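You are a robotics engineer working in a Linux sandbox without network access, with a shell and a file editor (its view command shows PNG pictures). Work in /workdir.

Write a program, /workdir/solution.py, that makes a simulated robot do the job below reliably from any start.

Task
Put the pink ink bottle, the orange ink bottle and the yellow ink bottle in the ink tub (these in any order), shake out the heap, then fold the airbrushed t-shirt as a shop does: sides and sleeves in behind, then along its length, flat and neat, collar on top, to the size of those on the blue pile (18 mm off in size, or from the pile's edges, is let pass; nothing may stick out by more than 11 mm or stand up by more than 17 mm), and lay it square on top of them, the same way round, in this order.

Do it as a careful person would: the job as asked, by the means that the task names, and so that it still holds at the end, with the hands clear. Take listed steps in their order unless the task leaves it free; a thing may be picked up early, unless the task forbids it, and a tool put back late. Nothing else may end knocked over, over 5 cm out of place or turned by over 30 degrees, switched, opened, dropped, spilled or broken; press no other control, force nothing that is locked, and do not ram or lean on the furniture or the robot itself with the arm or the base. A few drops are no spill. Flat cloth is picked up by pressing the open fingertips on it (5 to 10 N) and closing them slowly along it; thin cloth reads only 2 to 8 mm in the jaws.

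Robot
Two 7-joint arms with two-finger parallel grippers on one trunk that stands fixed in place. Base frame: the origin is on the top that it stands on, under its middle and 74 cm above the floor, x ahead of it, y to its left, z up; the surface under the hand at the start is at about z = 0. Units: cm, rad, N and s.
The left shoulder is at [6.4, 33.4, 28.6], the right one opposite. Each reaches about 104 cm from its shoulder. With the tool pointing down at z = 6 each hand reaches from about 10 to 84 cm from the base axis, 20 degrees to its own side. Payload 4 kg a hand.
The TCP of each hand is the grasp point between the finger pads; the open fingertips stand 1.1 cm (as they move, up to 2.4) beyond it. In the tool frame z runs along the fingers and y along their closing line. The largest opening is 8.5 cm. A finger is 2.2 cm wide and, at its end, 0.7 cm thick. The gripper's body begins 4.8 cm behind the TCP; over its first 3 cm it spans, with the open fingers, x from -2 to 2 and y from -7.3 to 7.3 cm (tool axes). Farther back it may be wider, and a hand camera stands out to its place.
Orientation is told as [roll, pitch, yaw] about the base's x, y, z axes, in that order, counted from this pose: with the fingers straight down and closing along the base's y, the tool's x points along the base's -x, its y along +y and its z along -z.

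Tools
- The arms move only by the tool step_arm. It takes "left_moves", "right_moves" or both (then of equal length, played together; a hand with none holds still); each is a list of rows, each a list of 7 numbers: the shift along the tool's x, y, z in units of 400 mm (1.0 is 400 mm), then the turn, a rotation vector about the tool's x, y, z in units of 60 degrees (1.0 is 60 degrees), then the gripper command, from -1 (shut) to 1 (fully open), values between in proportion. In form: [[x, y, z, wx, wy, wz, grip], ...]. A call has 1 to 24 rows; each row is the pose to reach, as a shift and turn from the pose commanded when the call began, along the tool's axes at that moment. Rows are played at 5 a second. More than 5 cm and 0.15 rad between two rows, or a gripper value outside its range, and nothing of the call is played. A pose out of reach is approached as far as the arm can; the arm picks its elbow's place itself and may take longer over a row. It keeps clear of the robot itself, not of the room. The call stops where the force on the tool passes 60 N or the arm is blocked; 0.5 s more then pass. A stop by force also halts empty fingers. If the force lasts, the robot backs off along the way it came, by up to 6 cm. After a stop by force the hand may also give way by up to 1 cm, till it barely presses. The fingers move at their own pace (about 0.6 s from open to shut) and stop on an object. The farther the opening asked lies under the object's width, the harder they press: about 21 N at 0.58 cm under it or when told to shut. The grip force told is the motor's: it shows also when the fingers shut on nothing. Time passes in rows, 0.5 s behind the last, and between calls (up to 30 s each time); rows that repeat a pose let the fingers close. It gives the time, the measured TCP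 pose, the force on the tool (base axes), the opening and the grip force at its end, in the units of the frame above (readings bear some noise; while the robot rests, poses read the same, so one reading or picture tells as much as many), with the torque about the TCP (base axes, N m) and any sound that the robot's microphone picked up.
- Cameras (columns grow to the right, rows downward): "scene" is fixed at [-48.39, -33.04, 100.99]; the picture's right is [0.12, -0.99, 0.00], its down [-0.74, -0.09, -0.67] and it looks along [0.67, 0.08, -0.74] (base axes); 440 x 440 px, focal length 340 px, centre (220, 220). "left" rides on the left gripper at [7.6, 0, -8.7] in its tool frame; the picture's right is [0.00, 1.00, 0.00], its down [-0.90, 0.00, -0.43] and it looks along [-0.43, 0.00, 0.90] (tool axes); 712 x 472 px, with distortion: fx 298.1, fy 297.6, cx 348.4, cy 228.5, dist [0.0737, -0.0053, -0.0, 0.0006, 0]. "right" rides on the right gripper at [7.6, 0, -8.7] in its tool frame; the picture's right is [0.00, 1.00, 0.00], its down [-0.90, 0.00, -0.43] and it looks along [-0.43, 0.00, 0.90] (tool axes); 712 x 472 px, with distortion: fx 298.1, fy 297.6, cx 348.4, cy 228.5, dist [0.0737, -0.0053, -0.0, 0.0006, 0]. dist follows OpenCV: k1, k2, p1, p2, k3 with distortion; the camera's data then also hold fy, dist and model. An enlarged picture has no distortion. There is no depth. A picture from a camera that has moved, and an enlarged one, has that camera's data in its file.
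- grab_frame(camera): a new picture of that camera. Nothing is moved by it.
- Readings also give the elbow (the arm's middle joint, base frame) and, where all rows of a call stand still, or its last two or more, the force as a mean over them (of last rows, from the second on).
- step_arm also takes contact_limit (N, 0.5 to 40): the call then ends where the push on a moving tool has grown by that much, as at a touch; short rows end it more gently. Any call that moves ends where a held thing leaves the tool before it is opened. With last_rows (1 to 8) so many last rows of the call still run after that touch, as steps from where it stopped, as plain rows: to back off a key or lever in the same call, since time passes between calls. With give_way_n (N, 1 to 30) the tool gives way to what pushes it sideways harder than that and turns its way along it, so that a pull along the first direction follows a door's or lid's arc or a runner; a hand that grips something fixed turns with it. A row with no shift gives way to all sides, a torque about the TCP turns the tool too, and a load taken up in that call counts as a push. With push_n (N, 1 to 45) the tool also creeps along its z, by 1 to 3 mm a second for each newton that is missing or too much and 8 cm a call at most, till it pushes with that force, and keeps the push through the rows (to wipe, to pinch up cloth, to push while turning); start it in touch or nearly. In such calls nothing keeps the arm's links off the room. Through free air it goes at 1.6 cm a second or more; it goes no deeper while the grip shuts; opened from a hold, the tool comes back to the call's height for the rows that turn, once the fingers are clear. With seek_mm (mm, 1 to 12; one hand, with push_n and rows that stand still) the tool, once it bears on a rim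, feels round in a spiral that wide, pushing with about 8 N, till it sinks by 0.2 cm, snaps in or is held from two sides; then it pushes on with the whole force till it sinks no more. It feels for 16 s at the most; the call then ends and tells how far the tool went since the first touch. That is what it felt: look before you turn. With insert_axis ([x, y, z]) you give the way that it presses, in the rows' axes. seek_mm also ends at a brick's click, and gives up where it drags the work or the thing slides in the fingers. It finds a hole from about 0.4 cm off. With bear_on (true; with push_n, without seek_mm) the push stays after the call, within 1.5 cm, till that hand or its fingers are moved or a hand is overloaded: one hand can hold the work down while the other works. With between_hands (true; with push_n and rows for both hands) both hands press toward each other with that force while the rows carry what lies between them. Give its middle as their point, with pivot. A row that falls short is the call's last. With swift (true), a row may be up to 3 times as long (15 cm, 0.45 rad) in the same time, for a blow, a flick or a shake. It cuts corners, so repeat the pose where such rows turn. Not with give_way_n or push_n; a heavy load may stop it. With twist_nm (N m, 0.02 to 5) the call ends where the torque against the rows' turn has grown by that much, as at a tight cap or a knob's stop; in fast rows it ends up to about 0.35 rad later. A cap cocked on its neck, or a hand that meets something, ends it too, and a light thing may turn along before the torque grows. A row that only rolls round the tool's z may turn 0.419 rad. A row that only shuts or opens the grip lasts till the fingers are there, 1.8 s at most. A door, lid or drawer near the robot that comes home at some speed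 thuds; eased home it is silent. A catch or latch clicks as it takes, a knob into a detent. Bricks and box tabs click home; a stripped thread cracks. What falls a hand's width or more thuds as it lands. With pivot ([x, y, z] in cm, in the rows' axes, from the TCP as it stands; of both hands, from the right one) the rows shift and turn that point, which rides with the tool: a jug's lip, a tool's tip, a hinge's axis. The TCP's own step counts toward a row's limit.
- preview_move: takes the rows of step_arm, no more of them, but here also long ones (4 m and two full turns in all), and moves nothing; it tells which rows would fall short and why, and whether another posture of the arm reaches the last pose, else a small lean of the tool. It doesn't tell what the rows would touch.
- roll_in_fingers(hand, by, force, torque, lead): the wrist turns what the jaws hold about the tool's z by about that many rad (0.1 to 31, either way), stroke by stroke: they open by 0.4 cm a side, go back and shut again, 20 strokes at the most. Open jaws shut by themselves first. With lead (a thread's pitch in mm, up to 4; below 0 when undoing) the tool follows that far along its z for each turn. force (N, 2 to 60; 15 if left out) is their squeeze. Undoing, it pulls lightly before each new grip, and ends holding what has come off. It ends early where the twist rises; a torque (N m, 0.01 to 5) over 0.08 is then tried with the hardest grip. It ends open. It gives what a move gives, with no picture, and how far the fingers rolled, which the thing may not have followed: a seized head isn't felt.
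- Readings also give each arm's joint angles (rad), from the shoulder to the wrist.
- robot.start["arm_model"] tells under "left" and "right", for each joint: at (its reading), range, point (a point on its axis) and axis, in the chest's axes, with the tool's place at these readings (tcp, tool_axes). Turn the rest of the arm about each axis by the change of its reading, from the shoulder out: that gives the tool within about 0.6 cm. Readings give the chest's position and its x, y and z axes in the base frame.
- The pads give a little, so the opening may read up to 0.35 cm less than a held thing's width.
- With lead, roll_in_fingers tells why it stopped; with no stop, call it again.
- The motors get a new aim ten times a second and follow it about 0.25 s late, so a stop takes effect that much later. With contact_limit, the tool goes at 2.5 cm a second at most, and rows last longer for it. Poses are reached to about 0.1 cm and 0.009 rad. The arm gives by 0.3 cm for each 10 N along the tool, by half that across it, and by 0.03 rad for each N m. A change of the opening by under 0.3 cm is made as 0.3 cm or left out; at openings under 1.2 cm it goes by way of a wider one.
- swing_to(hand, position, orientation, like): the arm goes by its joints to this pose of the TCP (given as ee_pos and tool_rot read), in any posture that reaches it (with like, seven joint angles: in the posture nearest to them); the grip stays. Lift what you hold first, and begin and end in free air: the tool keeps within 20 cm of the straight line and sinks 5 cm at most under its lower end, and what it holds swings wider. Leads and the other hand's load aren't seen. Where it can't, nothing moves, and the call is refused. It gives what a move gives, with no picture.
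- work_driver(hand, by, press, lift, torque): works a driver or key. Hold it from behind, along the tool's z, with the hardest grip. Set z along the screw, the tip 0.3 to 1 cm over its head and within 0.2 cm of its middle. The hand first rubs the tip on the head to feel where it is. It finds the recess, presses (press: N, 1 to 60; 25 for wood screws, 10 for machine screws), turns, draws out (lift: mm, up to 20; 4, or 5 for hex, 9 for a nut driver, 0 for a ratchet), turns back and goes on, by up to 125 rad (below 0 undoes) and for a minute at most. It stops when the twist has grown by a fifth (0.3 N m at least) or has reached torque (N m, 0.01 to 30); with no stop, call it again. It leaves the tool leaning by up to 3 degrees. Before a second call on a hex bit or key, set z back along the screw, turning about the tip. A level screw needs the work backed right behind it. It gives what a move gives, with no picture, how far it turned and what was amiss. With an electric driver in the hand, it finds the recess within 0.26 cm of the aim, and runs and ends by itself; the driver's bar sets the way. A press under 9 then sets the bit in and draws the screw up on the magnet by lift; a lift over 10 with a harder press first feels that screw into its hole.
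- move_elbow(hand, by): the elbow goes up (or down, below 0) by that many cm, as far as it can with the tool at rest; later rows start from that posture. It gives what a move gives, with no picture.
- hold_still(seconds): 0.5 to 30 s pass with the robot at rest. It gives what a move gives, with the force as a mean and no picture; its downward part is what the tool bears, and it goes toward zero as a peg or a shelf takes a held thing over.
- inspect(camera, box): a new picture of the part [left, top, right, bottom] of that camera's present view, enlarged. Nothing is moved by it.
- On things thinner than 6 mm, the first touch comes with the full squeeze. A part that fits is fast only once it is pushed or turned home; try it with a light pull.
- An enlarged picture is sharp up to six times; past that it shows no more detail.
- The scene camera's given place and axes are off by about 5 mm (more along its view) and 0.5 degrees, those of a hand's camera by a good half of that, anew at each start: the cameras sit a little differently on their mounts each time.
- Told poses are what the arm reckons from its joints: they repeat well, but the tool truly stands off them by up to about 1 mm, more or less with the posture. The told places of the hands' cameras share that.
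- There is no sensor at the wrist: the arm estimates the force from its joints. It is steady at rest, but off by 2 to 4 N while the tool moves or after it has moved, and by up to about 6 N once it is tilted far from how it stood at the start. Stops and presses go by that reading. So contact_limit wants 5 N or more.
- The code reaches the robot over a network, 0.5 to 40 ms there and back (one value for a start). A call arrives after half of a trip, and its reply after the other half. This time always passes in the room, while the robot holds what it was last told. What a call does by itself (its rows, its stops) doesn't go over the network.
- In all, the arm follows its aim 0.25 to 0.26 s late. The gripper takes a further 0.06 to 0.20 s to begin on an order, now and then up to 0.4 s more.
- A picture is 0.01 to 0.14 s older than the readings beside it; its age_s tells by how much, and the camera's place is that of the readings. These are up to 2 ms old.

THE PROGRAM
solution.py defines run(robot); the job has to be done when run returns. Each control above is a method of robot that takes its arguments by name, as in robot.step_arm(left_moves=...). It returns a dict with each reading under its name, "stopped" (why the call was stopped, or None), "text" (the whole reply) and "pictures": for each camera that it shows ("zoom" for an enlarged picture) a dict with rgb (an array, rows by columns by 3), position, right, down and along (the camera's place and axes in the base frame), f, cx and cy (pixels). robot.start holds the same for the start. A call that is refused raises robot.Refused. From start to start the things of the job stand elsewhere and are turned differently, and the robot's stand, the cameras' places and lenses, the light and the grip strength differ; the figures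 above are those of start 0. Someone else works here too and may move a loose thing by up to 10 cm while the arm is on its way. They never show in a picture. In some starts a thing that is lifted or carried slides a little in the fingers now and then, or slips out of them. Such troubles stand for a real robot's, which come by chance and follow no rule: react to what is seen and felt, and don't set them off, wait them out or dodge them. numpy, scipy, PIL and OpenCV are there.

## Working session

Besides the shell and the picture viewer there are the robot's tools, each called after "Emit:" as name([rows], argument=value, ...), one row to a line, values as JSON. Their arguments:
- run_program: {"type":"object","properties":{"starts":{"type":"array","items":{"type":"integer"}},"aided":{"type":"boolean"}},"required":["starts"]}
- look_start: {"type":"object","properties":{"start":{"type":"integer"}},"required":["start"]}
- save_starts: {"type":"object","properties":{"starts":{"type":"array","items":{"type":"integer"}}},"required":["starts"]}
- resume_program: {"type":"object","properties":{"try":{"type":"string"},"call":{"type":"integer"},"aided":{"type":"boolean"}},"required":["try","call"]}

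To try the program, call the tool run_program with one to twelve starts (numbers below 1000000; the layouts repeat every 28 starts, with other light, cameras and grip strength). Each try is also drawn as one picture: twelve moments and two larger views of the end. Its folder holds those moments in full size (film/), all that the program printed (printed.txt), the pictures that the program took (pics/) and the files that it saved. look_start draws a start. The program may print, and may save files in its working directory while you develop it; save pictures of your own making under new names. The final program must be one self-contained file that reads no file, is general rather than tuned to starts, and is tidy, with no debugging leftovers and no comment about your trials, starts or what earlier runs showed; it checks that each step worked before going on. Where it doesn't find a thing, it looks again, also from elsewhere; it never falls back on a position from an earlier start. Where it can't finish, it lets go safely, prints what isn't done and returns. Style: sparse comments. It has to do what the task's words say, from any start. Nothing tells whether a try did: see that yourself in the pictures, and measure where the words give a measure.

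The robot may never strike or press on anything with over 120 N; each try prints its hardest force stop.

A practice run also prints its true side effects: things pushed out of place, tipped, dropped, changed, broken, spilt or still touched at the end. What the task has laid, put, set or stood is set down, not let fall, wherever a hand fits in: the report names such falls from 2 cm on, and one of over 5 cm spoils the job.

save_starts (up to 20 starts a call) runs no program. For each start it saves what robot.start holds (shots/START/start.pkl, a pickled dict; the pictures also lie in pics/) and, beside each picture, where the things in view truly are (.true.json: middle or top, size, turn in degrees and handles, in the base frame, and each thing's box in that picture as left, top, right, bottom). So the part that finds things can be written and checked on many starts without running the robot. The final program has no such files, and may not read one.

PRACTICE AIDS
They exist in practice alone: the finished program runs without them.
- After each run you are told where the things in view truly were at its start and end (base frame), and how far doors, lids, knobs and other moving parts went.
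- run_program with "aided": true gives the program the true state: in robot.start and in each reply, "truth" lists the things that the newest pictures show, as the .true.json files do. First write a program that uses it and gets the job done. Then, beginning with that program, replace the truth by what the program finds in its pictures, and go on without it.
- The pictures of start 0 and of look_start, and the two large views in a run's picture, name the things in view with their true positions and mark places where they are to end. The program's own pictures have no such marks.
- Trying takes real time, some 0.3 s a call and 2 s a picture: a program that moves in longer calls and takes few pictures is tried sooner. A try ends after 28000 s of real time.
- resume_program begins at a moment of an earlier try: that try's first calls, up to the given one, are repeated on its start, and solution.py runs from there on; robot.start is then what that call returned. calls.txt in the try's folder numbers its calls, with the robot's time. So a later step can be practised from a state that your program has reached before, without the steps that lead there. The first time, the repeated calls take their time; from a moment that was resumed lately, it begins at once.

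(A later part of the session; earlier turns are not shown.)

```bash
cd /workdir && cat src/p5*.py src/p6*.py
```

```text
# ---------------------------------------------------------------- seeing the shirt

# The open shirt: x runs from the hem to the collar. This is its left half.
HALF_SHIRT = np.array([[0, 0], [0, 17.1], [28.9, 17.7], [28.3, 21.9], [37, 27.2], [44.4, 14.9], [47.5, 6.7], [48.5, 5.6], [47.4, 0]])
HEM_CORNER, SLEEVE_TIP, SHOULDER_SEAM = HALF_SHIRT[[1, 4, 5]]
PRINT_AT, PRINT_RADIUS = np.array([28.5, 0.]), 8.


def resampled(polygon, step):
    closed = np.vstack([polygon, polygon[:1]])
    along = np.r_[0, np.cumsum(norm(np.diff(closed, axis=0)))]
    steps = np.arange(0, along[-1], step)
    return np.column_stack([np.interp(steps, along, closed[:, i]) for i in (0, 1)])


class Shape:
    """A region of a grid, with its outline (anticlockwise, a point each cm) and the distance from that."""

    def __init__(self, grid, mask):
        self.grid, self.mask, self.area = grid, mask, grid.area(mask)
        self.field = ndimage.gaussian_filter(grid.depth(mask), .7)
        self.slope = np.gradient(ndimage.gaussian_filter(self.field, .6 / grid.cell), grid.cell)
        outline = ndimage.gaussian_filter1d(grid.outline(mask), 1.5, axis=0, mode='wrap')
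        self.outline = resampled(outline if (perp(outline) * np.roll(outline, -1, 0)).sum() > 0 else outline[::-1], 1.)

    def depth(self, xy):
        return self.grid.sample(self.field, xy, -20.)

    def inward(self, xy):
        return unit(np.stack([self.grid.sample(slope, xy) for slope in self.slope], -1))

    def edge(self, start, direction, reach=9.):
        """Where a ray from inside leaves the region, or None."""
        ray = start + np.arange(0, reach, .1)[:, None] * direction
        outside = self.depth(ray) < 0
        return ray[outside.argmax()] if outside.any() and not outside[0] else None


def pattern():
    polygon = np.vstack([HALF_SHIRT, HALF_SHIRT[-2:0:-1] * [1, -1]])
    grid = Grid(polygon, 15, .25)
    corners = np.round((polygon - grid.origin) / grid.cell)[:, ::-1].astype(np.int32)
    return Shape(grid, cv2.fillPoly(np.zeros(grid.xy.shape[:2], np.uint8), [corners], 1) > 0)


PATTERN = pattern()


class Match:
    """A pose of the open shirt's pattern, and which points of its outline the seen outline bears out."""

    def __init__(self, shirt, frame):
        self.frame = frame = np.array(frame)
        normals = PATTERN.inward(PATTERN.outline)
        for tolerance in (1.6, 1.3, 1., 1., .8, .8, .8):
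            points, turned = to_world(frame, PATTERN.outline), to_world([0, 0, frame[2]], normals)
            depth, inward = shirt.depth(points), shirt.inward(points)
            self.fits = np.exp(-.5 * (depth / tolerance) ** 2) * ((inward * turned).sum(1) > .8) * (np.abs(depth) < 2 * tolerance)
            slope = np.column_stack([inward, (inward * perp(points - frame[:2])).sum(1)]) * self.fits[:, None]
            frame -= np.linalg.solve(slope.T @ slope + np.diag([.3, .3, 100.]), slope.T @ (depth * self.fits))
        self.stray = 4. * (PATTERN.depth(to_local(frame, shirt.samples)) < -1.2).sum()
        self.score = self.fits.sum() - .12 * self.stray
        self.print_seen = (norm(to_local(frame, shirt.printed) - PRINT_AT) < PRINT_RADIUS + 3).sum() * shirt.grid.cell ** 2

    def near(self, point, radius):
        """The share of the outline round a point of the pattern that fits."""
        return self.fits[norm(PATTERN.outline - point) < radius].mean()


class Shirt(Shape):
    """The shirt as seen from above."""

    def __init__(self, room, views, near, z=.5):
        grid = Grid(near, 32, .3)
        blocks = [thing for name, thing in room.things.items() if name not in (*HANDS, 'mast')]
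        mosaic = Mosaic(grid, views, z, blocks)
        cloth, blue = mosaic(View.shirt), mosaic(View.shirt_blue) > .7
        inset = -room.bench.distance(grid.xy)
        cloth = grid.opened(grid.closed((cloth > np.where(inset > 1, .42, .7)) & (inset > -4), .6), .6)
        parts = sorted(grid.parts(cloth, 25), key=lambda part: -(part & blue).sum())
        if not parts or grid.area(parts[0] & blue) < 20:
            raise Failed('the shirt is not in sight')
        super().__init__(grid, ndimage.binary_fill_holes(parts[0]))
        self.printed = grid.xy[grid.opened(mosaic(View.inked) > .5, .6) & self.mask]
        spots = product(*(np.arange(low, high, 2.) for low, high in zip(self.outline.min(0), self.outline.max(0))))
        self.samples = spots[self.depth(spots) > 0]
        self.views = views

    def unseen_rim(self, room):
        """Points next to the shirt that the hands' cameras have not seen."""
        rim = self.outline - 1.5 * self.inward(self.outline)
        rim = at_height(rim[room.free(rim) > 2.5], .5)
        return rim[~np.any([view.sees(rim) for view in self.views if view.hand], 0)]

    def tips(self):
        """The corners of the outline: (point, inward direction, share of a disc round it that is cloth)."""
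        disc = product(np.arange(-4.5, 4.6, .5), np.arange(-4.5, 4.6, .5))
        disc = disc[norm(disc) < 4.6]
        inside = self.depth(self.outline[:, None] + disc) > 0
        share = inside.mean(1)
        corner = (share == ndimage.minimum_filter1d(share, 9, mode='wrap')) & (share < .41)
        return [(self.outline[i], unit(disc[inside[i]].mean(0)), share[i]) for i in np.flatnonzero(corner)]

    def match(self):
        """The pose of the open shirt that explains most of the outline."""
        chords = []
        for outline, step in ((self.outline, 2), (PATTERN.outline, 1)):
            a, b = outline[::step], np.roll(outline, -12, 0)[::step]
            chords.append(((a + b) / 2, angle(b - a), norm(b - a)))
        (middle, turn, length), (own_middle, own_turn, own_length) = chords
        i, j = np.nonzero(np.abs(length[:, None] - own_length) < 1.)
        turn = turn[i] - own_turn[j]
        frames = at_height(to_world(at_height(middle[i], turn), -own_middle[j]), turn)
        score = 3 * np.exp(-.5 * (self.depth(to_world(frames[:, None], PATTERN.outline[::3])) / 1.2) ** 2).sum(1)
        frames, score = frames[np.argsort(-score)[:900]], np.sort(score)[::-1][:900]
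        score = score - .12 * 16 * (PATTERN.depth(to_local(frames[:, None], self.samples[::4])) < -2).sum(1)
        matches = []
        for _ in range(20):
            best = frames[score.argmax()]
            matches.append(Match(self, best))
            score[(norm(to_world(frames, PRINT_AT) - to_world(best, PRINT_AT)) < 2.5) & (np.abs(wrap(frames[:, 2] - best[2])) < .12)] = -1e3
        return max(matches, key=lambda match: match.score + .1 * min(match.print_seen, 150))


def see_shirt(rig, near):
    """Looks at the shirt where it should be, then round about, then all over the bench."""
    room, views = rig.room, []
    near = near[room.bench.distance(near) < 4]
    for search in range(3):
        if search == 0 and len(near):
            views.append(rig.look(at_height(near, 0.)))
        else:
            rig.survey(views, .5 * search)
            near = room.bench.corners()
        try:
            shirt = Shirt(room, views + [rig.view('scene')], near)
            break
        except Failed:
            shirt = None
    if shirt is None:
        raise Failed('the shirt is not in sight')
    for _ in range(3):
        rim = shirt.unseen_rim(room)
        if len(rim) < 2:
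            break
        around = (shirt.outline - 2 * shirt.inward(shirt.outline))[::8]
        beyond = rim[:, :2] - 5 * shirt.inward(rim)
        points = np.vstack([around, beyond[np.linspace(0, len(rim) - 1, len(around)).astype(int)]])
        views.append(rig.look(at_height(points, 0.), avoid=[view.post for view in views]))
        shirt = Shirt(room, views + shirt.views[-1:], shirt.outline)
    return shirt

# ---------------------------------------------------------------- planning what the hands do with cloth

class Reach:
    """Rasters of the free part of the bench and of how easily each hand gets to a place at some heights."""
    HEIGHTS = (3., 30., 55., 72.)

    def __init__(self, room):
        self.room, self.grid = room, Grid(room.bench.corners(), 18, 3.)
        self.ease, self.fine = {}, Grid(room.bench.corners(), 18, 1.)
        posts = [room.things[name].distance(self.fine.xy) for name in (*HANDS, 'mast')]
        self.space = np.minimum(room.free(self.fine.xy), np.min(posts, 0) - 2)
        self.headroom = np.min(posts + [room.wall_gap(self.fine.xy), 7 - room.bench.distance(self.fine.xy)], 0) - 2
        spots = to_world(room.bench.frame, product(*(np.arange(-half, half, 2.) for half in room.bench.size / 2)))
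        spots = spots[room.free(spots) > 1]
        self.frames = np.concatenate([at_height(spots, room.bench.frame[2] + turn) for turn in np.arange(36) * np.pi / 18])
        near = room.bench.distance(self.grid.xy) < 18
        for hand in HANDS:
            az = azimuth(hand, self.grid.xy[near])
            for z in self.HEIGHTS:
                leans = np.arange(-.3, .76, .15) if z < 10 else np.arange(0, 1.6, .25)
                options = state(self.grid.xy[near], z, az, leans[:, None, None] * heading(az), 4.)
                ease = np.minimum(room.margin(hand, options), 8.) - (z < 10) * 7 * np.abs(leans)[:, None]
                self.ease[hand, z] = np.full(near.shape, -30.)
                self.ease[hand, z][near] = ease.max(0)

    def free(self, xy):
        return self.fine.sample(self.space, xy, -20.)

    def tall(self, xy):
        """The room for cloth to hang here."""
        return self.fine.sample(self.headroom, xy, -20.)

    def of(self, hand, xy, z=3.):
        level = min(self.HEIGHTS, key=lambda height: abs(height - z))
        return self.grid.sample(self.ease[hand, level], xy, -30.)

    def of_pair(self, a, b):
        """The ease of taking two points at once, with the better choice of hands."""
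        return np.maximum(*(np.minimum(np.minimum(self.of('left', p), self.of('right', q)), uncrossed(p, q))
                            for p, q in ((a, b), (b, a))))


def uncrossed(left, right):
    """Positive where the hands can stand at these two points without the arms crossing."""
    left, right = np.asarray(left)[..., :2], np.asarray(right)[..., :2]
    gaps = []
    for hand, own, foreign in (('left', left, right), ('right', right, left)):
        arm = own - SHOULDER[hand][:2]
        t = np.clip(((foreign - SHOULDER[hand][:2]) * arm).sum(-1) / (arm ** 2).sum(-1), 0, 1)
        side = (unit(perp(arm)) * (foreign - own)).sum(-1) * (1 if hand == 'right' else -1)
        gaps.append(norm(SHOULDER[hand][:2] + t[..., None] * arm - foreign) * np.where((side < 0) & (t < 1), -1, 1))
    return np.minimum(*gaps) - 12


def pinches(room, hand, xy, closing, slack=.3, opening=4., z=0., ignore=()):
    """States that put both fingertips on the point, closing about along a direction: (score, state), best first."""
    found = []
    for flip in (0., np.pi):
        turn, lean = product(np.linspace(-slack, slack, 7), np.arange(-.75, .76, .075)).T
        az = azimuth(hand, xy)
        yaw = az + wrap(closing + np.pi / 2 + flip - az) + turn
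        leans = lean[:, None] * heading(yaw)
        tip = tip_length(opening)
        options = state(xy - tip * np.sinc(lean / np.pi)[:, None] * leans,
                        z + tip * np.cos(lean) + .9 * np.abs(np.sin(lean)), yaw, leans, opening)
        margin = np.minimum(room.margin(hand, options, ignore=ignore), room.margin(hand, changed(options, (0, 0, 9))))
        score = np.minimum(margin, 6) + 3 * np.minimum(margin - 1, 0) - 7 * np.abs(lean) - 2.5 * np.abs(turn) - .5 * np.abs(yaw - az)
        best = score.argmax()
        if margin[best] > 0:
            found.append((score[best], options[best]))
    return sorted(found, key=lambda option: -option[0])


def grips(room, points, closings, slack, opening, hands=HANDS, z=0., ignore=()):
    """Ways to pinch one point or two: (score, {hand: state}), the hands in the order of the points."""
    def ways(hand, i):
        return pinches(room, hand, points[i], closings[i], slack, opening, z, ignore)

    if len(points) == 1:
        return [(score, {hand: s}) for hand in hands for score, s in ways(hand, 0)]
    found = []
    for first in HANDS:
        if uncrossed(*(points if first == 'left' else points[::-1])) > -6:
            for (one, a), (two, b) in itertools.product(ways(first, 0), ways(OTHER[first], 1)):
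                gap = arm_gap(posture(first, a)[1], posture(OTHER[first], b)[1])
                if gap > 0:
                    found.append((.5 * (min(one, two) + (one + two) / 2) + min(gap - 3, 0), {first: a, OTHER[first]: b}))
    return found


def with_leans(room, keys, fixed):
    """The hands' keys with leans that keep them clear of the room and of each other."""
    other = None
    for hand in keys:
        keys[hand] = fit_leans(room, hand, keys[hand], fixed, other)[0]
        other = posture(hand, keys[hand])[1]
    return keys


def middle(states):
    return np.mean([s[..., :2] for s in states.values()], 0)


def spread_to(states, span):
    """Two hands' states, moved along the line between them to that distance."""
    centre = middle(states)
    return {hand: changed(s, centre + span / 2 * unit(s[:2] - centre) - s[:2]) for hand, s in states.items()}


class Lay:
    """Lifting held cloth, carrying it and drawing it down along a frame's x; the hands end about its origin.

    drop is how far the cloth hangs down, run how far the hands go while they sink, level the height of the place,
    and turn how far the hold is turned on the way (None: as suits the arm)."""

    def __init__(self, starts, frame, turn, drop, run, level=0.):
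        self.starts, self.frame, self.turn = starts, frame, turn
        self.drop, self.run, self.level = drop, run, level
        self.carry, self.score, self.widest = None, -np.inf, None

    def carry_keys(self, room, bulge):
        """The keys up to where the cloth hangs ready, and the hanging cloth's gap from the robot and the bench's edge."""
        here, ready = middle(self.starts), to_world(self.frame, [-self.run, 0.])
        halfway = (here + ready) / 2
        via = halfway + bulge * unit(halfway - np.mean([SHOULDER[hand][:2] for hand in self.starts], 0))
        t = np.array([0, 0, 0, .1, .32, .55, .78, 1])[:, None]
        path, keys = (1 - t) ** 2 * here + 2 * t * (1 - t) * via + t * t * ready, {}
        for hand, start in self.starts.items():
            keys[hand] = k = np.repeat(changed(start, opening=0.)[None], len(t), 0)
            if self.turn is None:
                k[:, :2] = path
                k[:, 3] = azimuth(hand, path) + (1 - .7 * t[:, 0]) * (start[3] - azimuth(hand, start))
            else:
                k[:, :2] = to_world(at_height(path, t[:, 0] * self.turn), start[:2] - here)
                k[:, 3] += t[:, 0] * self.turn
        ends = [k[2:, :2] for k in keys.values()]
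        sheet = np.linspace(ends[0], ends[-1], 7)
        sheet = np.linspace(sheet[:, :-1], sheet[:, 1:], 3)
        below = [thing.height for thing in room.things.values() if thing.height < 12 and thing.distance(sheet).min() < 10]
        height = min(self.drop + 2.5 + max(below + [self.level]), 76.)
        for k in keys.values():
            k[1:, 2] = np.maximum(k[0, 2], [k[0, 2] + 6, .5 * height, .92 * height] + [height] * 4)
        tall = min(room.things[name].distance(sheet).min() for name in (*HANDS, 'mast'))
        return keys, min(tall - 6, room.wall_gap(sheet).min() - 4, 3 - room.bench.distance(sheet).max(), 0) - .4 * len(below)

    def descent_keys(self, room, ready):
        drop = self.drop
        back = np.minimum(self.run, [self.run, .74 * drop + 2, .44 * drop + 2, .14 * drop + 2, 1.5, 0.])
        z = self.level + np.array([drop + 1.5, .8 * drop + 1, .5 * drop + 1, .15 * drop + 2, 3.4, 3.])
        path, keys = to_world(self.frame, product(-back, [0.])), {}
        for hand, s in ready.items():
            keys[hand] = k = np.repeat(s[None], len(z) + 1, 0)
            k[1:, :3] = at_height(path + s[:2] - middle(ready), z)
            if self.turn is None:
                k[:, 3] += azimuth(hand, k) - azimuth(hand, s)
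        return with_leans(room, keys, (0,))

    def work_out(self, rig, span=None):
        """Finds the best way, and scores it: 0 if nothing is tight."""
        room, alone = rig.room, len(self.starts) == 1
        for bulge in (0, 16, 32, -16):
            keys, clear = self.carry_keys(room, bulge)
            if clear < -9 or clear - .01 * abs(bulge) < self.score:
                continue
            keys = with_leans(room, keys, (0, 1))
            margin = rig.margin(subdivide(keys), alone=alone).min()
            score = clear - .01 * abs(bulge) + 1.5 * min(margin - 2, 0)
            if margin > -.3 and score > self.score:
                self.carry, self.score = keys, score
        if self.carry is not None:
            ready = {hand: k[-1] for hand, k in self.carry.items()}
            keys = self.descent_keys(room, spread_to(ready, span) if span else ready)
            margin = rig.margin(subdivide(keys), alone=alone).min()
            self.score += 1.5 * min(margin - 2, 0) - 3 * max(norm(k[-1, 4:6]) for k in keys.values()) if margin > -.3 else -np.inf
            self.rows = subdivide({hand: np.vstack([self.carry[hand], keys[hand]]) for hand in keys})
        return self.score


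def places(room, reach, footprint, run):
    """The frames where a footprint (rows x, y, give) fits on the bench, and how well."""
    points = np.column_stack([np.maximum(footprint[:, 0], -run), footprint[:, 1]])
    frames, space = reach.frames, np.full(len(reach.frames), 4.)
    for i in np.argsort(-norm(points)):
        space = np.minimum(space, reach.free(to_world(frames, points[i])) + footprint[i, 2])
        frames, space = frames[space > -2.5], space[space > -2.5]
    return frames, space + 2 * np.minimum(space - 1, 0)


def plan_lay(rig, reach, holds, drop, footprint, span=0., sides=(1,), later=(), tries=24):
    """Chooses a hold, a place for the cloth and the way there.

    The footprint is given in the lay's frame with the first hand of a hold at +y; side -1 is its mirror image.
    later: what has to be pinched next, each as (points, closing direction, slack, hands) in the same frame."""
    room, options = rig.room, []
    if not holds:
        raise Failed('the shirt is out of reach')
    for side, (run, cost) in itertools.product(sides, ((drop + 3, 0.), (.76 * drop, 3.5))):
        frames, base = places(room, reach, footprint * [1, side, 1], run)
        if not len(frames):
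            continue
        for points, _, _, hands in later:
            spots = [to_world(frames, np.multiply(point, [1, side])) for point in points]
            ease = reach.of_pair(*spots) if len(spots) == 2 else np.max([reach.of(hand, spots[0]) for hand in hands], 0)
            base = base + np.minimum(ease, 5) - 5 + np.minimum(ease - 1, 0)
        back = heading(frames[:, 2])
        for hold_score, starts in holds:
            ends = {hand: to_world(frames, [0, sign * side * span / 2]) for hand, sign in zip(starts, (1, -1))}
            ease = np.min([reach.of(hand, xy - share * run * back, z) for hand, xy in ends.items()
                           for share, z in ((0, 3), (.55, .5 * drop), (1, drop + 6))], 0)
            hanging = np.linspace(*[*ends.values(), *ends.values()][:2], 5) - run * back
            ease = np.minimum(ease, reach.tall(hanging).min(0))
            turn = np.zeros(len(frames))
            if len(starts) == 2:
                ease = np.min([ease] + [uncrossed(ends['left'] - s * back, ends['right'] - s * back) for s in (0, run)], 0)
                turn = (wrap(angle(ends['left'] - ends['right']) - np.pi / 2)
                        - wrap(angle(starts['left'][:2] - starts['right'][:2]) - np.pi / 2))
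                for hand in starts:
                    ease = np.minimum(ease, 10 * (2.7 - np.abs(starts[hand][3] + turn - azimuth(hand, ends[hand]))))
            score = hold_score + base - cost + np.minimum(ease, 5) + 2 * np.minimum(ease - 2, 0) - .7 * np.abs(turn)
            score -= .025 * norm(frames[:, :2] - run * back - middle(starts))
            for _ in range(6):
                i = score.argmax()
                options.append((score[i], side, Lay(starts, frames[i], turn[i] if span else None, drop, run)))
                score[(norm(frames[:, :2] - frames[i, :2]) < 5) & (np.abs(wrap(frames[:, 2] - frames[i, 2])) < .2)] = -1e3
    best = None
    for score, side, lay in sorted(options, key=lambda option: -option[0])[:tries]:
        if score < (best.score + 1 if best else -40):
            break
        for points, closing, slack, hands in later:
            if slack < 1:
                spots = to_world(lay.frame, np.multiply(points, [1, side]))
                ways = grips(room, spots, [lay.frame[2] + side * closing] * 2, slack, 4., hands)
                score += .6 * (max([way[0] for way in ways], default=-40) - 6)
        if score > (best.score if best else -40):
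            lay.score = score + lay.work_out(rig, span)
            if lay.score > (best.score if best else -40):
                best = lay
    if best is None:
        raise Failed('no place to lay the shirt')
    return best
```

```bash
cd /workdir && cat src/p7*.py
```

```text
# ---------------------------------------------------------------- handling the shirt

LONGEST_CHORD = 55.
LINE = np.array([[x, side * y, give] for x, y, give in ((2, 3, 0), (-12, 7, 0), (-25, 10, 1), (-38, 11, 1), (-50, 9, 1), (-56, 3, 2))
                 for side in (-1, 0, 1)], float)
V = dict(opening=4., fold_opening=4., sweep=1.5, direct=False, half='one', press=.25, open=120, steps=3)
LAYER = .17


def lay_frame(a, b):
    """The frame of a lay that holds these two points of the pattern's left half, in the pattern's frame."""
    return np.array([*(a + b) / 2, angle(a - b) - np.pi / 2])


def footprint_of(frame):
    """The part of the pattern that trails behind such a frame; the far sleeve may lie less freely."""
    points = np.vstack([PATTERN.outline[::6], HALF_SHIRT, HALF_SHIRT * [1, -1], product([10, 25, 40], [-8, 0, 8])])
    local = to_local(frame, points)
    return np.column_stack([np.minimum(local[:, 0], 1.), local[:, 1], np.where(points[:, 1] < -18, 4., 0.)])


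class Folder:
    """Shakes the shirt out, folds it and lays it on the pile."""

    def __init__(self, rig):
        self.rig, self.room = rig, rig.room
        heap = self.room.things.pop('heap')
        self.reach = Reach(self.room)
        self.rng = np.random.default_rng()
        self.pile_hand = max(HANDS, key=lambda hand: self.reach.of(hand, self.room.things['pile'].corners()).min())
        self.width = self.room.things['pile'].size[1] + .4
        self.extra_press = 0.
        self.look(heap.xy + 17 * heading(np.arange(12) * np.pi / 6))

    def look(self, near):
        self.shirt = see_shirt(self.rig, np.asarray(near))
        self.match = self.shirt.match()

    def approach(self, starts):
        """Brings the hands over their pinches."""
        rig = self.rig
        hovers = {hand: changed(s, (0, 0, 9)) for hand, s in starts.items()}
        for i, hand in enumerate([*starts, *starts]):
            if np.abs(rig.aim[hand] - hovers[hand]).max() > .6:
                rig.travel(hand, hovers[hand], gap=-.4 if i else 1.)
                rig.settle(hand)
        if max(np.abs(rig.aim[hand] - hovers[hand]).max() for hand in starts) > 1:
            raise Failed('the arms are in each other\'s way')

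    def still_there(self, hand):
        """Whether the hand's camera shows the shirt as it was last seen."""
        grid = Grid([self.rig.aim[hand][:2]], 8, .4)
        view = self.rig.view(hand)
        view.hiders = np.vstack([view.hiders, [[*changed(self.rig.aim[hand], (0, 0, z))[:3], 3.5] for z in (0, 3)]])
        mosaic = Mosaic(grid, [view], 1., [thing for name, thing in self.room.things.items() if thing.height < 12])
        depth = self.shirt.depth(grid.xy)
        clear = mosaic.seen & (np.abs(depth) > 1.5) & (self.room.bench.distance(grid.xy) < -1)
        wrong = clear & np.where(depth > 0, mosaic(View.bench) > .5, mosaic(View.shirt_blue) > .7)
        return grid.area(wrong) < 10

    def pinch(self, starts, toward=(0., 0.), feel=False):
        """Presses the fingertips on the cloth and closes them along it; the finger on the side 'toward' stays put."""
        rig, press = self.rig, V['press'] + self.extra_press
        opening = next(iter(starts.values()))[6]
        above = {hand: changed(s, (0, 0, 1.2 if feel else .6)) for hand, s in starts.items()}
        if rig.play(rig.script(*starts).to(above, 3.5)):
            raise Failed('something is in the way of the fingers')
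        if feel:
            rig.play(rig.script(*starts).wait(4), push_n=7)
            starts = {hand: changed(s, z=max(s[2], rig.aim[hand][2] - .15)) for hand, s in starts.items()}
        script = rig.script(*starts).to({hand: changed(s, (0, 0, -press)) for hand, s in starts.items()}, .5).wait(1)
        for gap in [*np.linspace(opening, 1.5, V['steps'])[1:], 0.]:
            shift = (*np.multiply(toward, (opening - gap) / 2), tip_length(gap) - tip_length(opening) - press)
            script.to({hand: changed(s, shift, opening=gap) for hand, s in starts.items()})
        rig.play(script.wait(2))
        rig.play(rig.script(*starts).by((0, 0, 1.5)))
        if min(rig.width(hand) for hand in starts) < .12:
            self.extra_press = min(self.extra_press + .15, .45)
            raise Failed('the pinch missed')
        self.extra_press = 0.

    def release(self, hands, onward=(0., 0.)):
        """Opens the hands; with a direction, the rear finger stays put and then strokes the crease over."""
        script = self.rig.script(*hands)
        for _ in range(2):
            script.to({hand: changed(s, np.multiply(onward, 1.1), opening=s[6] + 2.2) for hand, s in script.last.items()})
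        script.wait(1).by((*np.multiply(onward, V['sweep']), .3), step=.8)
        self.rig.play(script.by((0, 0, 4)).by((0, 0, 4.5), opening=OPEN))

    def stretch(self, lay, span):
        """Draws the hands apart till the cloth between them is taut, to that span at the most."""
        rig = self.rig
        now = {hand: rig.aim[hand] for hand in lay.starts}
        least = norm(np.subtract(*now.values())[:2])
        for width in np.arange(span, least + 1, -2.):
            wide = spread_to(now, width)
            if min(rig.margin(subdivide(keys)).min() for keys in
                   ({hand: [now[hand], wide[hand]] for hand in now}, lay.descent_keys(self.room, wide))) > -.3:
                if rig.play(rig.script(*now).to(wide, .5), contact_limit=V.get('taut', 5.)):
                    taut = {hand: rig.aim[hand] for hand in now}
                    rig.play(rig.script(*now).to(spread_to(taut, norm(np.subtract(*taut.values())[:2]) - 1.)))
                return

    def shake(self, hands):
        script = self.rig.script(*hands)
        for _ in range(2):
            script.by((0, 0, -9), step=14).wait(1).by((0, 0, 9), step=14).wait(1)
        if self.rig.margin(script, alone=len(hands) == 1).min() > -.3:
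            self.rig.play(script, swift=True)

    def clear_way(self, lay):
        """Takes an idle arm out of the way of a lay and of the cloth that hangs in it."""
        if len(lay.starts) == 1:
            (hand, rows), = lay.rows.items()
            cloth = np.concatenate([changed(rows[::3], (0, 0, -share * lay.drop))[:, :3] for share in (.3, .6, .9)])
            self.rig.make_room(OTHER[hand], rows, cloth)
            if self.rig.margin(lay.rows).min() < -.5:
                raise Failed('the arms are in each other\'s way')

    def take(self, lay, feel=False):
        self.approach(lay.starts)
        self.clear_way(lay)
        if not self.still_there(next(iter(lay.starts))):
            raise Failed('the shirt has been moved')
        self.pinch(lay.starts, feel=feel)

    def lay_down(self, lay, shake=True, span=None, crease=False):
        rig, hands = self.rig, list(lay.starts)
        rig.glide(rig.script(*hands).to({hand: keys[1:] for hand, keys in lay.carry.items()}))
        if span:
            self.stretch(lay, span)
        if shake:
            self.shake(hands)
        self.hanging()
        keys = lay.descent_keys(self.room, {hand: rig.aim[hand] for hand in hands})
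        rig.glide(rig.script(*hands).to({hand: k[1:] for hand, k in keys.items()}))
        self.release(hands, heading(lay.frame[2]) * crease)

    def hanging(self):
        pass

    def plan_line(self, holds, drop=58.):
        return plan_lay(self.rig, self.reach, holds, drop, LINE * [drop / 58, 1, 1], later=[([[0, 0], [8 - drop, 0]], 0, 2, HANDS)])

    def recover(self):
        """After a mishap: lays down what is still held, frees the hands and finds the shirt again."""
        rig = self.rig
        holding = [hand for hand in HANDS if rig.aim[hand][6] < 1 and rig.width(hand) > .12]
        near = [self.shirt.outline[::6]] + [rig.aim[hand][:2] + 15 * heading(np.arange(6)) for hand in HANDS if rig.aim[hand][6] < 1]
        for hand in HANDS:
            if hand not in holding and rig.aim[hand][6] < OPEN:
                rig.let_go(hand)
        if len(holding) == 1 and rig.aim[holding[0]][2] > 12:
            try:
                lay = self.plan_line([(0., {holding[0]: rig.aim[holding[0]]})])
                self.clear_way(lay)
                self.lay_down(lay, shake=False)
                near, holding = [to_world(lay.frame, LINE[:, :2])], []
            except Failed:
                pass
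        if len(holding) == 2:
            rig.play(rig.script(*HANDS).by(z=min(rig.aim['left'][2], rig.aim['right'][2], 12.)))
        for hand in holding:
            rig.let_go(hand)
        self.look(np.vstack(near))

    # ---- shaking out

    def corner_holds(self, tips, inset=2.):
        points = [point + inset * inward for point, inward, _ in tips]
        if min(self.room.free(point) for point in points) < .5:
            return []
        return grips(self.room, points, [angle(inward) + np.pi / 2 for _, inward, _ in tips], .8, V['opening'])

    def line_lay(self, tips):
        """Hangs the shirt from one corner and draws it out in a line."""
        for tip in tips:
            try:
                lay = self.plan_line(self.corner_holds([tip]), 58. if self.shirt.area > 400 else 52.)
            except Failed:
                continue
            self.take(lay, feel=self.shirt.area < 520)
            self.note('line', tip[0], self.rig.width(*lay.starts))
            self.lay_down(lay)
            self.look(to_world(lay.frame, LINE[:, :2] * 1.1))
            return [lay.frame[:2]]
        raise Failed('no corner of the shirt can be taken')

    def plan_chord(self, tips):
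        slack = norm(tips[0][0] - tips[1][0]) - 3
        span = min(slack + 6, LONGEST_CHORD)
        drop, half = 38. if span > 48 else 46., span / 2 + 2
        footprint = np.array([[x, side * y, give] for x, y, give in ((1, half, 0), (1, half / 2, 0), (-.3 * drop, .8 * half, 1), (-.6 * drop, 17, 1), (-.9 * drop, 9, 3))
                              for side in (-1, 0, 1)])
        later = [([[0, side * half], [-32, -side * 6]], 0, 2, HANDS) for side in (-1, 1)]
        lay = plan_lay(self.rig, self.reach, self.corner_holds(tips), drop, footprint, span, (1, -1), later)
        return lay, footprint, min(slack + 16, LONGEST_CHORD)

    def corner_at(self, point, within):
        """The corner of the outline that stands for a corner of the pattern."""
        place = to_world(self.match.frame, point)
        tip = min(self.shirt.tips(), key=lambda tip: norm(tip[0] - place) + 15 * tip[2])
        if norm(tip[0] - place) > within:
            raise Failed('that corner does not show')
        return tip

    def plan_side(self, side, by_shoulder):
        """A lay by the hem corner and the shoulder or sleeve of one side, that ends with the print up."""
        match = self.match
        tips, a = [self.corner_at(HEM_CORNER * [1, side], 12.)], HEM_CORNER + [1.4, -1.4]
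        if by_shoulder:
            b, inward = SHOULDER_SEAM + [-2., -.6], heading(match.frame[2] - side * 2.85)
            edge = self.shirt.edge(to_world(match.frame, SHOULDER_SEAM * [1, side]) + 4 * inward, -inward, 7.)
            if edge is None or match.near([46, 11 * side], 5) < .5:
                raise Failed('that shoulder does not show')
            tips.append((edge, inward, .5))
        else:
            b = SLEEVE_TIP + [-.2, -2.]
            tips.append(self.corner_at(SLEEVE_TIP * [1, side], 11.))
        frame = lay_frame(a, b)
        footprint = footprint_of(frame)
        later = [(to_local(frame, self.fold_line(-1)), np.pi / 2 - frame[2], .25, HANDS)]
        lay = plan_lay(self.rig, self.reach, self.corner_holds(tips), -footprint[:, 0].min(), footprint, norm(a - b),
                       (side if match.print_seen > 2 else -side,), later)
        lay.score += 5 * sum(match.near(point * [1, side], 7) for point in (HEM_CORNER, b)) + 8 * by_shoulder
        return lay, footprint, norm(a - b) + .5

    def best_of(self, plan, choices):
        options = []
        for choice in choices:
            try:
                options.append(plan(*choice))
            except Failed as trouble:
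                self.note('unplanned', plan.__name__, trouble)
        return max(options, key=lambda option: option[0].score, default=None)

    def two_hand_lay(self, lay, footprint, span):
        """Returns where the hands let go."""
        self.note('lay', lay.score, lay.frame, lay.run, lay.drop, span, lay.starts)
        self.take(lay)
        self.lay_down(lay, span=span)
        ends = [self.rig.aim[hand][:2].copy() for hand in lay.starts]
        self.look(to_world(lay.frame, np.vstack([footprint[:, :2], footprint[:, :2] * [1, -1]]) * 1.05 + [2, 0]))
        return ends

    def is_open(self):
        return self.match.score > V['open'] and self.match.print_seen > 70 and self.shirt.area > .85 * PATTERN.area

    def next_lay(self, held, history):
        """The two-handed lay that opens the shirt further, if there is one; held is where the hands last let go."""
        tips = self.shirt.tips()
        near = [min(tips, key=lambda tip: norm(tip[0] - end) + 15 * tip[2]) for end in held]
        if self.match.score > 56 and history[-4:] != ['side'] * 4:
            plan = self.best_of(self.plan_side, itertools.product((1, -1), (True, False)))
            if plan:
                return 'side', plan
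        pairs = []
        if len(held) == 2 and self.shirt.area > 650 and history[-3:] != ['chord'] * 3:
            across = perp(unit(held[0] - held[1]))
            apex = max(tips, key=lambda tip: abs((tip[0] - held[0]) @ across) - 20 * tip[2])
            if abs((apex[0] - held[0]) @ across) > 16:
                pairs = [[tip, apex] for tip in near[::-1] if norm(tip[0] - apex[0]) > 24]
        if len(held) == 1 and (V['direct'] or history[-2:] == ['line'] * 2):
            far = max(tips, key=lambda tip: norm(tip[0] - held[0]) - 25 * tip[2])
            pairs = [[near[0], far]] if norm(far[0] - near[0][0]) > 43 else []
        for pair in pairs:
            plan = self.best_of(self.plan_chord, [[pair]])
            if plan:
                return 'chord', plan
        return 'line', None

    def unfold_step(self, held, history):
        kind, plan = self.next_lay(held, history)
        if plan:
            return kind, self.two_hand_lay(*plan)
        tips = self.shirt.tips()
        if len(held) == 1:
            tips.sort(key=lambda tip: 25 * tip[2] - norm(tip[0] - held[0]))
        else:
            tips.sort(key=lambda tip: tip[2] + .2 * self.rng.random())
        return kind, self.line_lay(tips)

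    def shake_out(self, again=False):
        held, history = [], []
        while not self.is_open() or again and not history:
            self.tick()
            try:
                kind, held = self.unfold_step(held, history)
                history.append(kind)
                self.note('did', kind)
            except Failed as trouble:
                self.note('trouble', trouble)
                self.recover()
                held = held if 'missed' in str(trouble) else []

    # ---- folding

    def fold_line(self, side):
        y = side * (self.width / 2 + .2)
        return np.array([[2., y], [43.6, y]])

    def fold_holds(self, line):
        """Holds on the two ends of a line, each just inside the shirt's edge."""
        along = unit(line[1] - line[0])
        ends = [self.shirt.edge(point - 5 * way, way, 12) for point, way in zip(line, (-along, along))]
        if ends[0] is None or ends[1] is None:
            raise Failed('the shirt is out of shape')
        points = [ends[0] + 2. * along, ends[1] - 2.4 * along]
        self.note('fold points', points)
        return grips(self.room, points, [angle(along) + np.pi / 2] * 2, .2, V['fold_opening'])

    def plan_first_fold(self, side):
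        line, far = self.fold_line(1), self.fold_line(-1)
        frame = lay_frame(*line)
        footprint = footprint_of(frame)
        later = [(to_local(frame, far), 0., .2, HANDS), (to_local(frame, far + [0, 15]), 0., 2, HANDS),
                 (to_local(frame, [[24., 0.]]), np.pi / 2, .1, [self.pile_hand])]
        if V['half'] != 'one':
            later[2] = (to_local(frame, [[24., 8.], [24., -8.]]), np.pi / 2, .1, HANDS)
        holds = self.fold_holds(to_world(self.match.frame, self.fold_line(side)))
        span = norm(np.subtract(*holds[0][1].values())[:2]) if holds else 0.
        lay = plan_lay(self.rig, self.reach, holds, 38., footprint, span, (side,), later)
        lay.score += 8 * sum(self.match.near(point * [1, side], 9) for point in (HEM_CORNER, SHOULDER_SEAM, SLEEVE_TIP))
        return lay, footprint, span

    def first_fold(self):
        """Lifts the shirt by one fold line and lays it again, with that side and sleeve under it."""
        plan = self.best_of(self.plan_first_fold, [[1], [-1]])
        if not plan:
            raise Failed('the shirt cannot be folded where it lies')
        lay, footprint, span = plan
        self.note('fold1', lay.score, lay.frame, lay.run, span, lay.starts)
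        self.take(lay)
        self.lay_down(lay, shake=V.get('shake1', False), span=V.get('span1') and span + V['span1'], crease=True)
        self.look(to_world(lay.frame, np.vstack([footprint[:, :2], footprint[:, :2] * [1, -1]]) * 1.05 + [3, 0]))
        if self.match.score < 70 or self.match.print_seen < 70:
            raise Failed('the first fold went wrong')
        return 1 if perp(heading(self.match.frame[2])) @ heading(lay.frame[2]) > 0 else -1

    def edge_line(self, frame, side, length):
        """The straight line y = a x + b, in the frame, along the shirt's long edge on that side."""
        edge = [self.shirt.edge(to_world(frame, [x, 0.]), side * perp(heading(frame[2])), 20) for x in np.arange(3, length - 5, 1.)]
        edge = [point for point in edge if point is not None]
        if len(edge) < 8:
            raise Failed('the shirt is out of shape')
        return np.polyfit(*to_local(frame, edge).T, 1)

    def second_fold(self, folded):
        """Lifts the other fold line in over the shirt, and tucks its side and sleeve under on the way back."""
        rig, frame = self.rig, self.match.frame
        slope, offset = self.edge_line(frame, folded, 48.)
        line = to_world(frame, [[x, slope * x + offset - folded * (self.width + .4)] for x in (2., 43.6)])
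        inward = folded * perp(unit(line[1] - line[0]))
        rest = V['fold_opening'] / 2
        path = [(rest, 4), (rest + 1.5, 7), (8, 12.5), (16, 18.5), *V.get('down', [(11.5, 15.5), (7, 10.5), (rest + 1.5, 5)]), (rest + .3 - V.get('over', 0), 3.)]
        options = []
        for score, starts in self.fold_holds(line):
            keys = {hand: [s] + [changed(s, step * inward, z, 0.) for step, z in path] for hand, s in starts.items()}
            keys = with_leans(self.room, keys, (0, 1, -1))
            options.append((score + 2 * min(rig.margin(subdivide(keys)).min() - 2, 0), starts, keys))
        if not options:
            raise Failed('the second fold is out of reach')
        score, starts, keys = max(options, key=lambda option: option[0])
        self.note('fold2', score, slope, offset, starts)
        self.approach(starts)
        self.pinch(starts, inward)
        rig.glide(rig.script(*starts).to({hand: k[1:5] for hand, k in keys.items()}, 3.))
        self.hanging()
        rig.glide(rig.script(*starts).to({hand: k[5:] for hand, k in keys.items()}, 2.))
        self.release(starts, -inward)
        self.look(to_world(frame, product([-3, 25, 53], [-14, 14])))
        return self.measure(frame, 48.)

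    def measure(self, frame, length):
        """The folded shirt that lies about along the frame's x, as a block that points to its collar."""
        sides = np.array([self.edge_line(frame, side, length) for side in (1, -1)])
        slope, offset = sides.mean(0)
        frame = np.array([*to_world(frame, [0, offset]), frame[2] + np.arctan(slope)])
        local = to_local(frame, self.shirt.outline)
        inner = local[np.abs(local[:, 1]) < 8, 0]
        foot, collar = np.median(inner[inner < length / 2]), np.percentile(inner[inner > length / 2], 85)
        block = Block([*to_world(frame, [(foot + collar) / 2, 0]), frame[2]], [collar - foot, (sides[0] - sides[1]) @ [length / 2, 1]], 3.)
        self.note('measured', block.frame, block.size, 'taper', (sides[0] - sides[1])[0] * length, 'out', block.distance(self.shirt.outline).max())
        return block

    def half_fold(self, strip):
        """Lifts the strip by both edges at its middle and lays it with the hem half under the collar half."""
        x, y = -V.get('half_shift', .5), strip.size[1] / 2 - 2.4
        holds = grips(self.room, to_world(strip.frame, [[x, -y], [x, y]]), [strip.frame[2]] * 2, .1, V['fold_opening'], z=LAYER)
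        footprint = product([2, -8, -16, -25], [-11, 0, 11], [0])
        later = [([[-21. * (V['half'] == 'collar'), 0.]], 0., .1, [self.pile_hand])]
        lay = plan_lay(self.rig, self.reach, holds, 25., footprint, 2 * y, (1,), later)
        self.note('half', lay.score, lay.frame, lay.run, lay.starts)
        self.take(lay)
        self.lay_down(lay, shake=False, crease=True)
        self.look(to_world(lay.frame, product([6, -28], [-15, 15])))
        return self.measure(np.array([*to_world(lay.frame, [2, 0]), lay.frame[2] + np.pi]), 24.)

    def look_at_pile(self):
        pile = self.room.things['pile']
        return self.rig.look(at_height(to_world(pile.frame, 15 * product([-1, 0, 1], [-1, 0, 1])), 3.), [self.pile_hand])

    def see_pile(self):
        for _ in range(2):
            old = self.room.things['pile']
            pile, match = find_pile([self.look_at_pile()], old.xy)
            self.room.things['pile'] = pile
            if match > .5 and norm(pile.xy - old.xy) < 3:
                return pile
        raise Failed('the pile is not in sight')

    def plan_move(self, point, drag, frame, level, drop, z):
        """A one-hand lay of the shirt, held by a crease at the point that leads in the direction drag."""
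        options = []
        for score, starts in grips(self.room, [point], [drag], .1, V['fold_opening'], [self.pile_hand], z, ['pile']):
            (hand, s), = starts.items()
            turn = azimuth(hand, frame) + wrap(s[3] + frame[2] - drag - azimuth(hand, frame)) - s[3]
            lay = Lay(starts, frame, turn, drop, drop + V.get('run', 3), level)
            lay.score = score + lay.work_out(self.rig) - .5 * abs(turn)
            options.append(lay)
        if not options or max(lay.score for lay in options) < -40:
            raise Failed('the shirt cannot be brought to the pile')
        return max(options, key=lambda lay: lay.score)

    def onto_pile(self, shirt, pile, how, level=0.):
        """Takes the shirt by one hand and draws it down on the pile."""
        point, way, end, z = {'one': (-.5, -1, 2., 0.), 'edge': (1.4 - shirt.size[0] / 2, -1, 2.4, LAYER),
                              'collar': (shirt.size[0] / 2 - 3.2, 1, 3., LAYER)}[how]
        place = np.array([*to_world(pile.frame, [way * (pile.size[0] / 2 - end), 0.]), pile.frame[2] + np.pi * (way < 0)])
        lay = self.plan_move(to_world(shirt.frame, [point, 0.]), shirt.frame[2] + np.pi * (way < 0), place, PILE_HEIGHT + .3, 23., z + level)
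        self.note('move', how, lay.score, lay.frame, lay.turn, lay.starts)
        if level:
            self.approach(lay.starts)
            self.pinch(lay.starts, feel=True)
        else:
            self.take(lay)
        self.lay_down(lay, shake=False, crease=True)
        return self.look_at_pile()
```

```bash
cd /workdir && cat dev/draw.py dev/xlog.py dev/mk.sh dev/rep.py dev/sub.py dev/looks.py; cat dev/fake.py | head -80; nproc
```

```text
def draw(sh,m=None,t=None,text='',size=36,cell=.3,marks=(),z=.5):
    c=(sh.outline.max(0)+sh.outline.min(0))/2; g=Grid([c],size,cell)
    M=Mosaic(g,sh.views,z); t=t[0] if isinstance(t,list) and t else t
    im=np.stack([M(lambda w:w.rgb[...,k]) for k in range(3)],-1).astype(np.uint8).copy()
    def dot(p,col,r=0):
        i=((np.array(p[:2])-g.origin)/g.cell).round().astype(int); cv2.circle(im,(int(i[1]),int(i[0])),r,col,-1)
    for p in sh.outline: dot(p,(255,0,0))
    if m is not None:
        for p,f in zip(to_world(m.frame,PATTERN.outline),m.fits): dot(p,(0,255,0) if f>.5 else (255,255,255),int(f>.5))
    if t:
        for k,p in enumerate(t['own_corners']+[t['neck']]): dot(p,[(0,0,0),(0,0,0),(255,255,0),(255,255,0),(255,0,255)][k],2)
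    for p in marks: dot(p,(255,0,0),3)
    im=im[::-1,::-1].copy(); cv2.putText(im,text,(2,12),0,.42,(255,255,0),1); return im

import time, json, pickle, traceback, sys
T0 = time.time()
LOGF = None
def say(*a):
    global LOGF
    if LOGF is None: LOGF = open('log.txt', 'a')
    np.set_printoptions(precision=2, suppress=True, linewidth=200)
    print(*a, file=LOGF, flush=True)
_call = Rig.call
NCALL = [0]
def _logged(self, tool, **a):
    r = _call(self, tool, **a); NCALL[0] += 1; l = self.reading
    n = max([len(v) for k, v in a.items() if k.endswith('_moves')] + [0])
    o = {k: v for k, v in a.items() if not k.endswith('_moves') and k not in ('like', 'orientation', 'position')}
    hs = [h for h in HANDS if h + '_moves' in a or a.get('hand') == h]
    say(f"[{NCALL[0]} t={l['t']:.1f} R={time.time()-T0:.0f}] {tool[:4]} {n or ''} {o or ''}", *[f"|{h[0]} {l[h+'_ee_pos']} F{l[h+'_force']} w{l[h+'_width']}" for h in hs], ('STOP ' + r['stopped'][:110]) if r.get('stopped') else '')
    return r
Rig.call = _logged
def truth(rig, name):
    return [t for t in rig.reading.get('truth', []) if t['name'] == name]
def dump(name, obj):
    pickle.dump(obj, open(name + '.pkl', 'wb'))
#!/bin/bash
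# usage: mk.sh "starts list" limit parts...
cd /workdir; S=$1; L=$2; shift; shift
cat "$@" > solution.py; echo "STARTS=[$S]; LIMIT=$L" >> solution.py; python -m py_compile solution.py && wc -l solution.py
"""replay of logged looks"""
import sys; sys.path.insert(0,'/workdir/dev')
from lib import *
exec(parts(*sorted(f[:-3] for f in os.listdir('/workdir/src') if f.endswith('.py')))); exec(open('/workdir/dev/off.py').read())
np.set_printoptions(precision=1,suppress=True,linewidth=200)
def shirt_of(d):
    g=Grid(d['outline'],20,.3); m=cv2.fillPoly(np.zeros(g.xy.shape[:2],np.uint8),[np.round((d['outline']-g.origin)/g.cell)[:,::-1].astype(np.int32)],1)>0
    sh=Shirt.__new__(Shirt); Shape.__init__(sh,g,m); sp=product(*(np.arange(a,b,2.) for a,b in zip(sh.outline.min(0),sh.outline.max(0)))); sh.samples=sp[sh.depth(sp)>0]; sh.printed=d['printed']; return sh
def looks(run,s):
    for f in sorted(glob.glob(f'/workdir/runs/{run}_start{s}/x[0-9]*.pkl')):
        d=pickle.load(open(f,'rb')); d['name']=f'{s}.{int(os.path.basename(f)[1:3])}'; d['png']=f.replace('.pkl','_look.png'); yield d
def folder(run,s):
    class R: start=pickle.load(open(f'/workdir/shots/{s%28}/start.pkl','rb'))
    rig=Rig(R); d=pickle.load(open(f'/workdir/runs/{run}_start{s}/room.pkl','rb')); T={}
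    for k,v in d.items():
        o=(Block if 'frame' in v else Lump).__new__(Block if 'frame' in v else Lump); o.__dict__.update(v); T[k]=o
    b=T.pop('bench'); side=np.sign(to_local(b.frame,T['heap'].xy)[1]); rig.room=room=Room(b,[side]); room.things.update(T)
    for i,k in zip(INKS,TUB_SPOTS): room.things[i]=standing(to_world(room.things['tub'].frame,k))
    heap=room.things['heap'].xy; l=heading(b.frame[2]); l=l*np.sign((heap-b.xy)@l); n=perp(heading(b.frame[2]))*side; o=b.xy+l*b.size[0]/2+n*b.size[1]/2
    rig.W=lambda a,bb:o-a*l-bb*n; rig.tab=lambda p:np.stack([(o-np.asarray(p)[...,:2])@l,(o-np.asarray(p)[...,:2])@n],-1); rig.l=l
    Folder.look=lambda s,n:None; Folder.note=lambda s,*a:None
    return rig,Folder(rig)
def overlay(d,m=None,marks=(),text='',cell=240):
    im=cv2.imread(d['png'])[...,::-1].copy(); c=(d['outline'].max(0)+d['outline'].min(0))/2; n=im.shape[0]
    im=cv2.medianBlur(im,5)
    def dot(p,col,r=0): i=n-1-((np.array(p[:2])-c+36)/.3).round().astype(int); cv2.circle(im,(int(i[1]),int(i[0])),r,col,-1)
    if m is not None:
        for p,f in zip(to_world(m.frame,PATTERN.outline),m.fits): dot(p,(0,255,0) if f>.5 else (255,255,255),int(f>.5))
    t=d['truth']
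    if t:
        for k,p in enumerate(t['own_corners']+[t['neck']]): dot(p,[(0,0,0),(0,0,0),(255,255,0),(255,255,0),(255,0,255)][k],2)
    for p in marks: dot(p,(255,0,0),4)
    im[:15]=0; cv2.putText(im,d['name']+' '+text,(2,11),0,.4,(255,255,0),1); return im
def sub(f,a,b):
    f='/workdir/src/'+[x for x in __import__('os').listdir('/workdir/src') if x.startswith(f)][0] if f[0]=='p' else f
    s=open(f).read(); assert s.count(a)==1,(f,a,s.count(a)); open(f,'w').write(s.replace(a,b))
def between(f,a,b,new):
    f='/workdir/src/'+[x for x in __import__('os').listdir('/workdir/src') if x.startswith(f)][0] if f[0]=='p' else f
    s=open(f).read(); i=s.index(a); j=s.index(b,i+1) if b else len(s); open(f,'w').write(s[:i]+new+s[j:])
import sys,glob,cv2,numpy as np
# looks.py run out pattern cell starts...
run,out,pat,cell=sys.argv[1],sys.argv[2],sys.argv[3],int(sys.argv[4]); rows=[]
for s in sys.argv[5:]:
    rows.append([cv2.resize(cv2.imread(f),(cell,cell),interpolation=cv2.INTER_AREA) for f in sorted(glob.glob(f'runs/{run}_start{s}/x*_{pat}.png'))])
n=min(max(map(len,rows)),1900//cell); z=np.zeros((cell,cell,3),np.uint8); R=[]
for r in rows:
    for i in range(0,len(r),n): R.append(np.hstack((r[i:i+n]+[z]*n)[:n]))
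cv2.imwrite(out,np.vstack(R))
"""kinematic stand-in for catching Python errors"""
import pickle, json, sys, os, numpy as np, time
from scipy.spatial.transform import Rotation
class Refused(Exception): pass
class Fake:
    Refused = Refused
    def __init__(s, k):
        s.start = pickle.load(open(f'/workdir/shots/{k}/start.pkl', 'rb'))
        T = {}
        for c in ('scene', 'left', 'right'):
            for x in json.load(open(f'/workdir/shots/{k}/pics/000_{c}.true.json'))['things']: T[x['name']] = x
        s.start['truth'] = list(T.values())
        s.r = {a: b for a, b in s.start.items() if a != 'pictures'}; s.r['stopped'] = None
    def axes(s, h): return Rotation.from_euler('xyz', s.r[h + '_tool_rot']).as_matrix() * [-1, 1, -1]
    def step_arm(s, **a):
        for h in ('left', 'right'):
            if h + '_moves' in a:
                m = np.array(a[h + '_moves']); assert 1 <= len(m) <= 24
                k = 3 if a.get('swift') else 1
                R = Rotation.from_rotvec(np.vstack([[0, 0, 0], m[:, 3:6] * np.pi / 3]))
                d = np.linalg.norm(np.diff(np.vstack([[0, 0, 0], m[:, :3] * 40]), axis=0), axis=1).max(); t = (R[:-1].inv() * R[1:]).magnitude().max()
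                if d > 5 * k or t > .15 * k: raise Refused(f'row too long {d} {t}')
                A = s.axes(h)
                s.r[h + '_ee_pos'] = (np.array(s.r[h + '_ee_pos']) + A @ m[-1, :3] * 40).round(2).tolist()
                s.r[h + '_tool_rot'] = Rotation.from_matrix(A @ R[-1].as_matrix() * [-1, 1, -1]).as_euler('xyz').tolist()
                s.r[h + '_width'] = max(round((m[-1, 6] + 1) * 4.25, 2), .4); n = len(m)
        s.r['t'] += .2 * n + .5
        return dict(s.r)
    def swing_to(s, hand, position, orientation, like=None):
        s.r[hand+"_ee_pos"]=position; s.r[hand+"_tool_rot"]=orientation; return dict(s.r)
    def hold_still(s, seconds): s.r['t'] += seconds; return dict(s.r)
    def grab_frame(s, camera): return dict(s.r, pictures={camera: s.start['pictures'][camera]})
    def inspect(s, camera, box): return dict(s.r, pictures={'zoom': s.start['pictures'][camera]})
if __name__ == '__main__':
    k = int(sys.argv[1]); d = f'/tmp/fake_start{k}'; os.makedirs(d, exist_ok=True); os.chdir(d)
    if os.path.exists('log.txt'): os.remove('log.txt')
    g = {}; exec(compile(open('/workdir/solution.py').read(), 'solution.py', 'exec'), g); g['run'](Fake(k))
2
```

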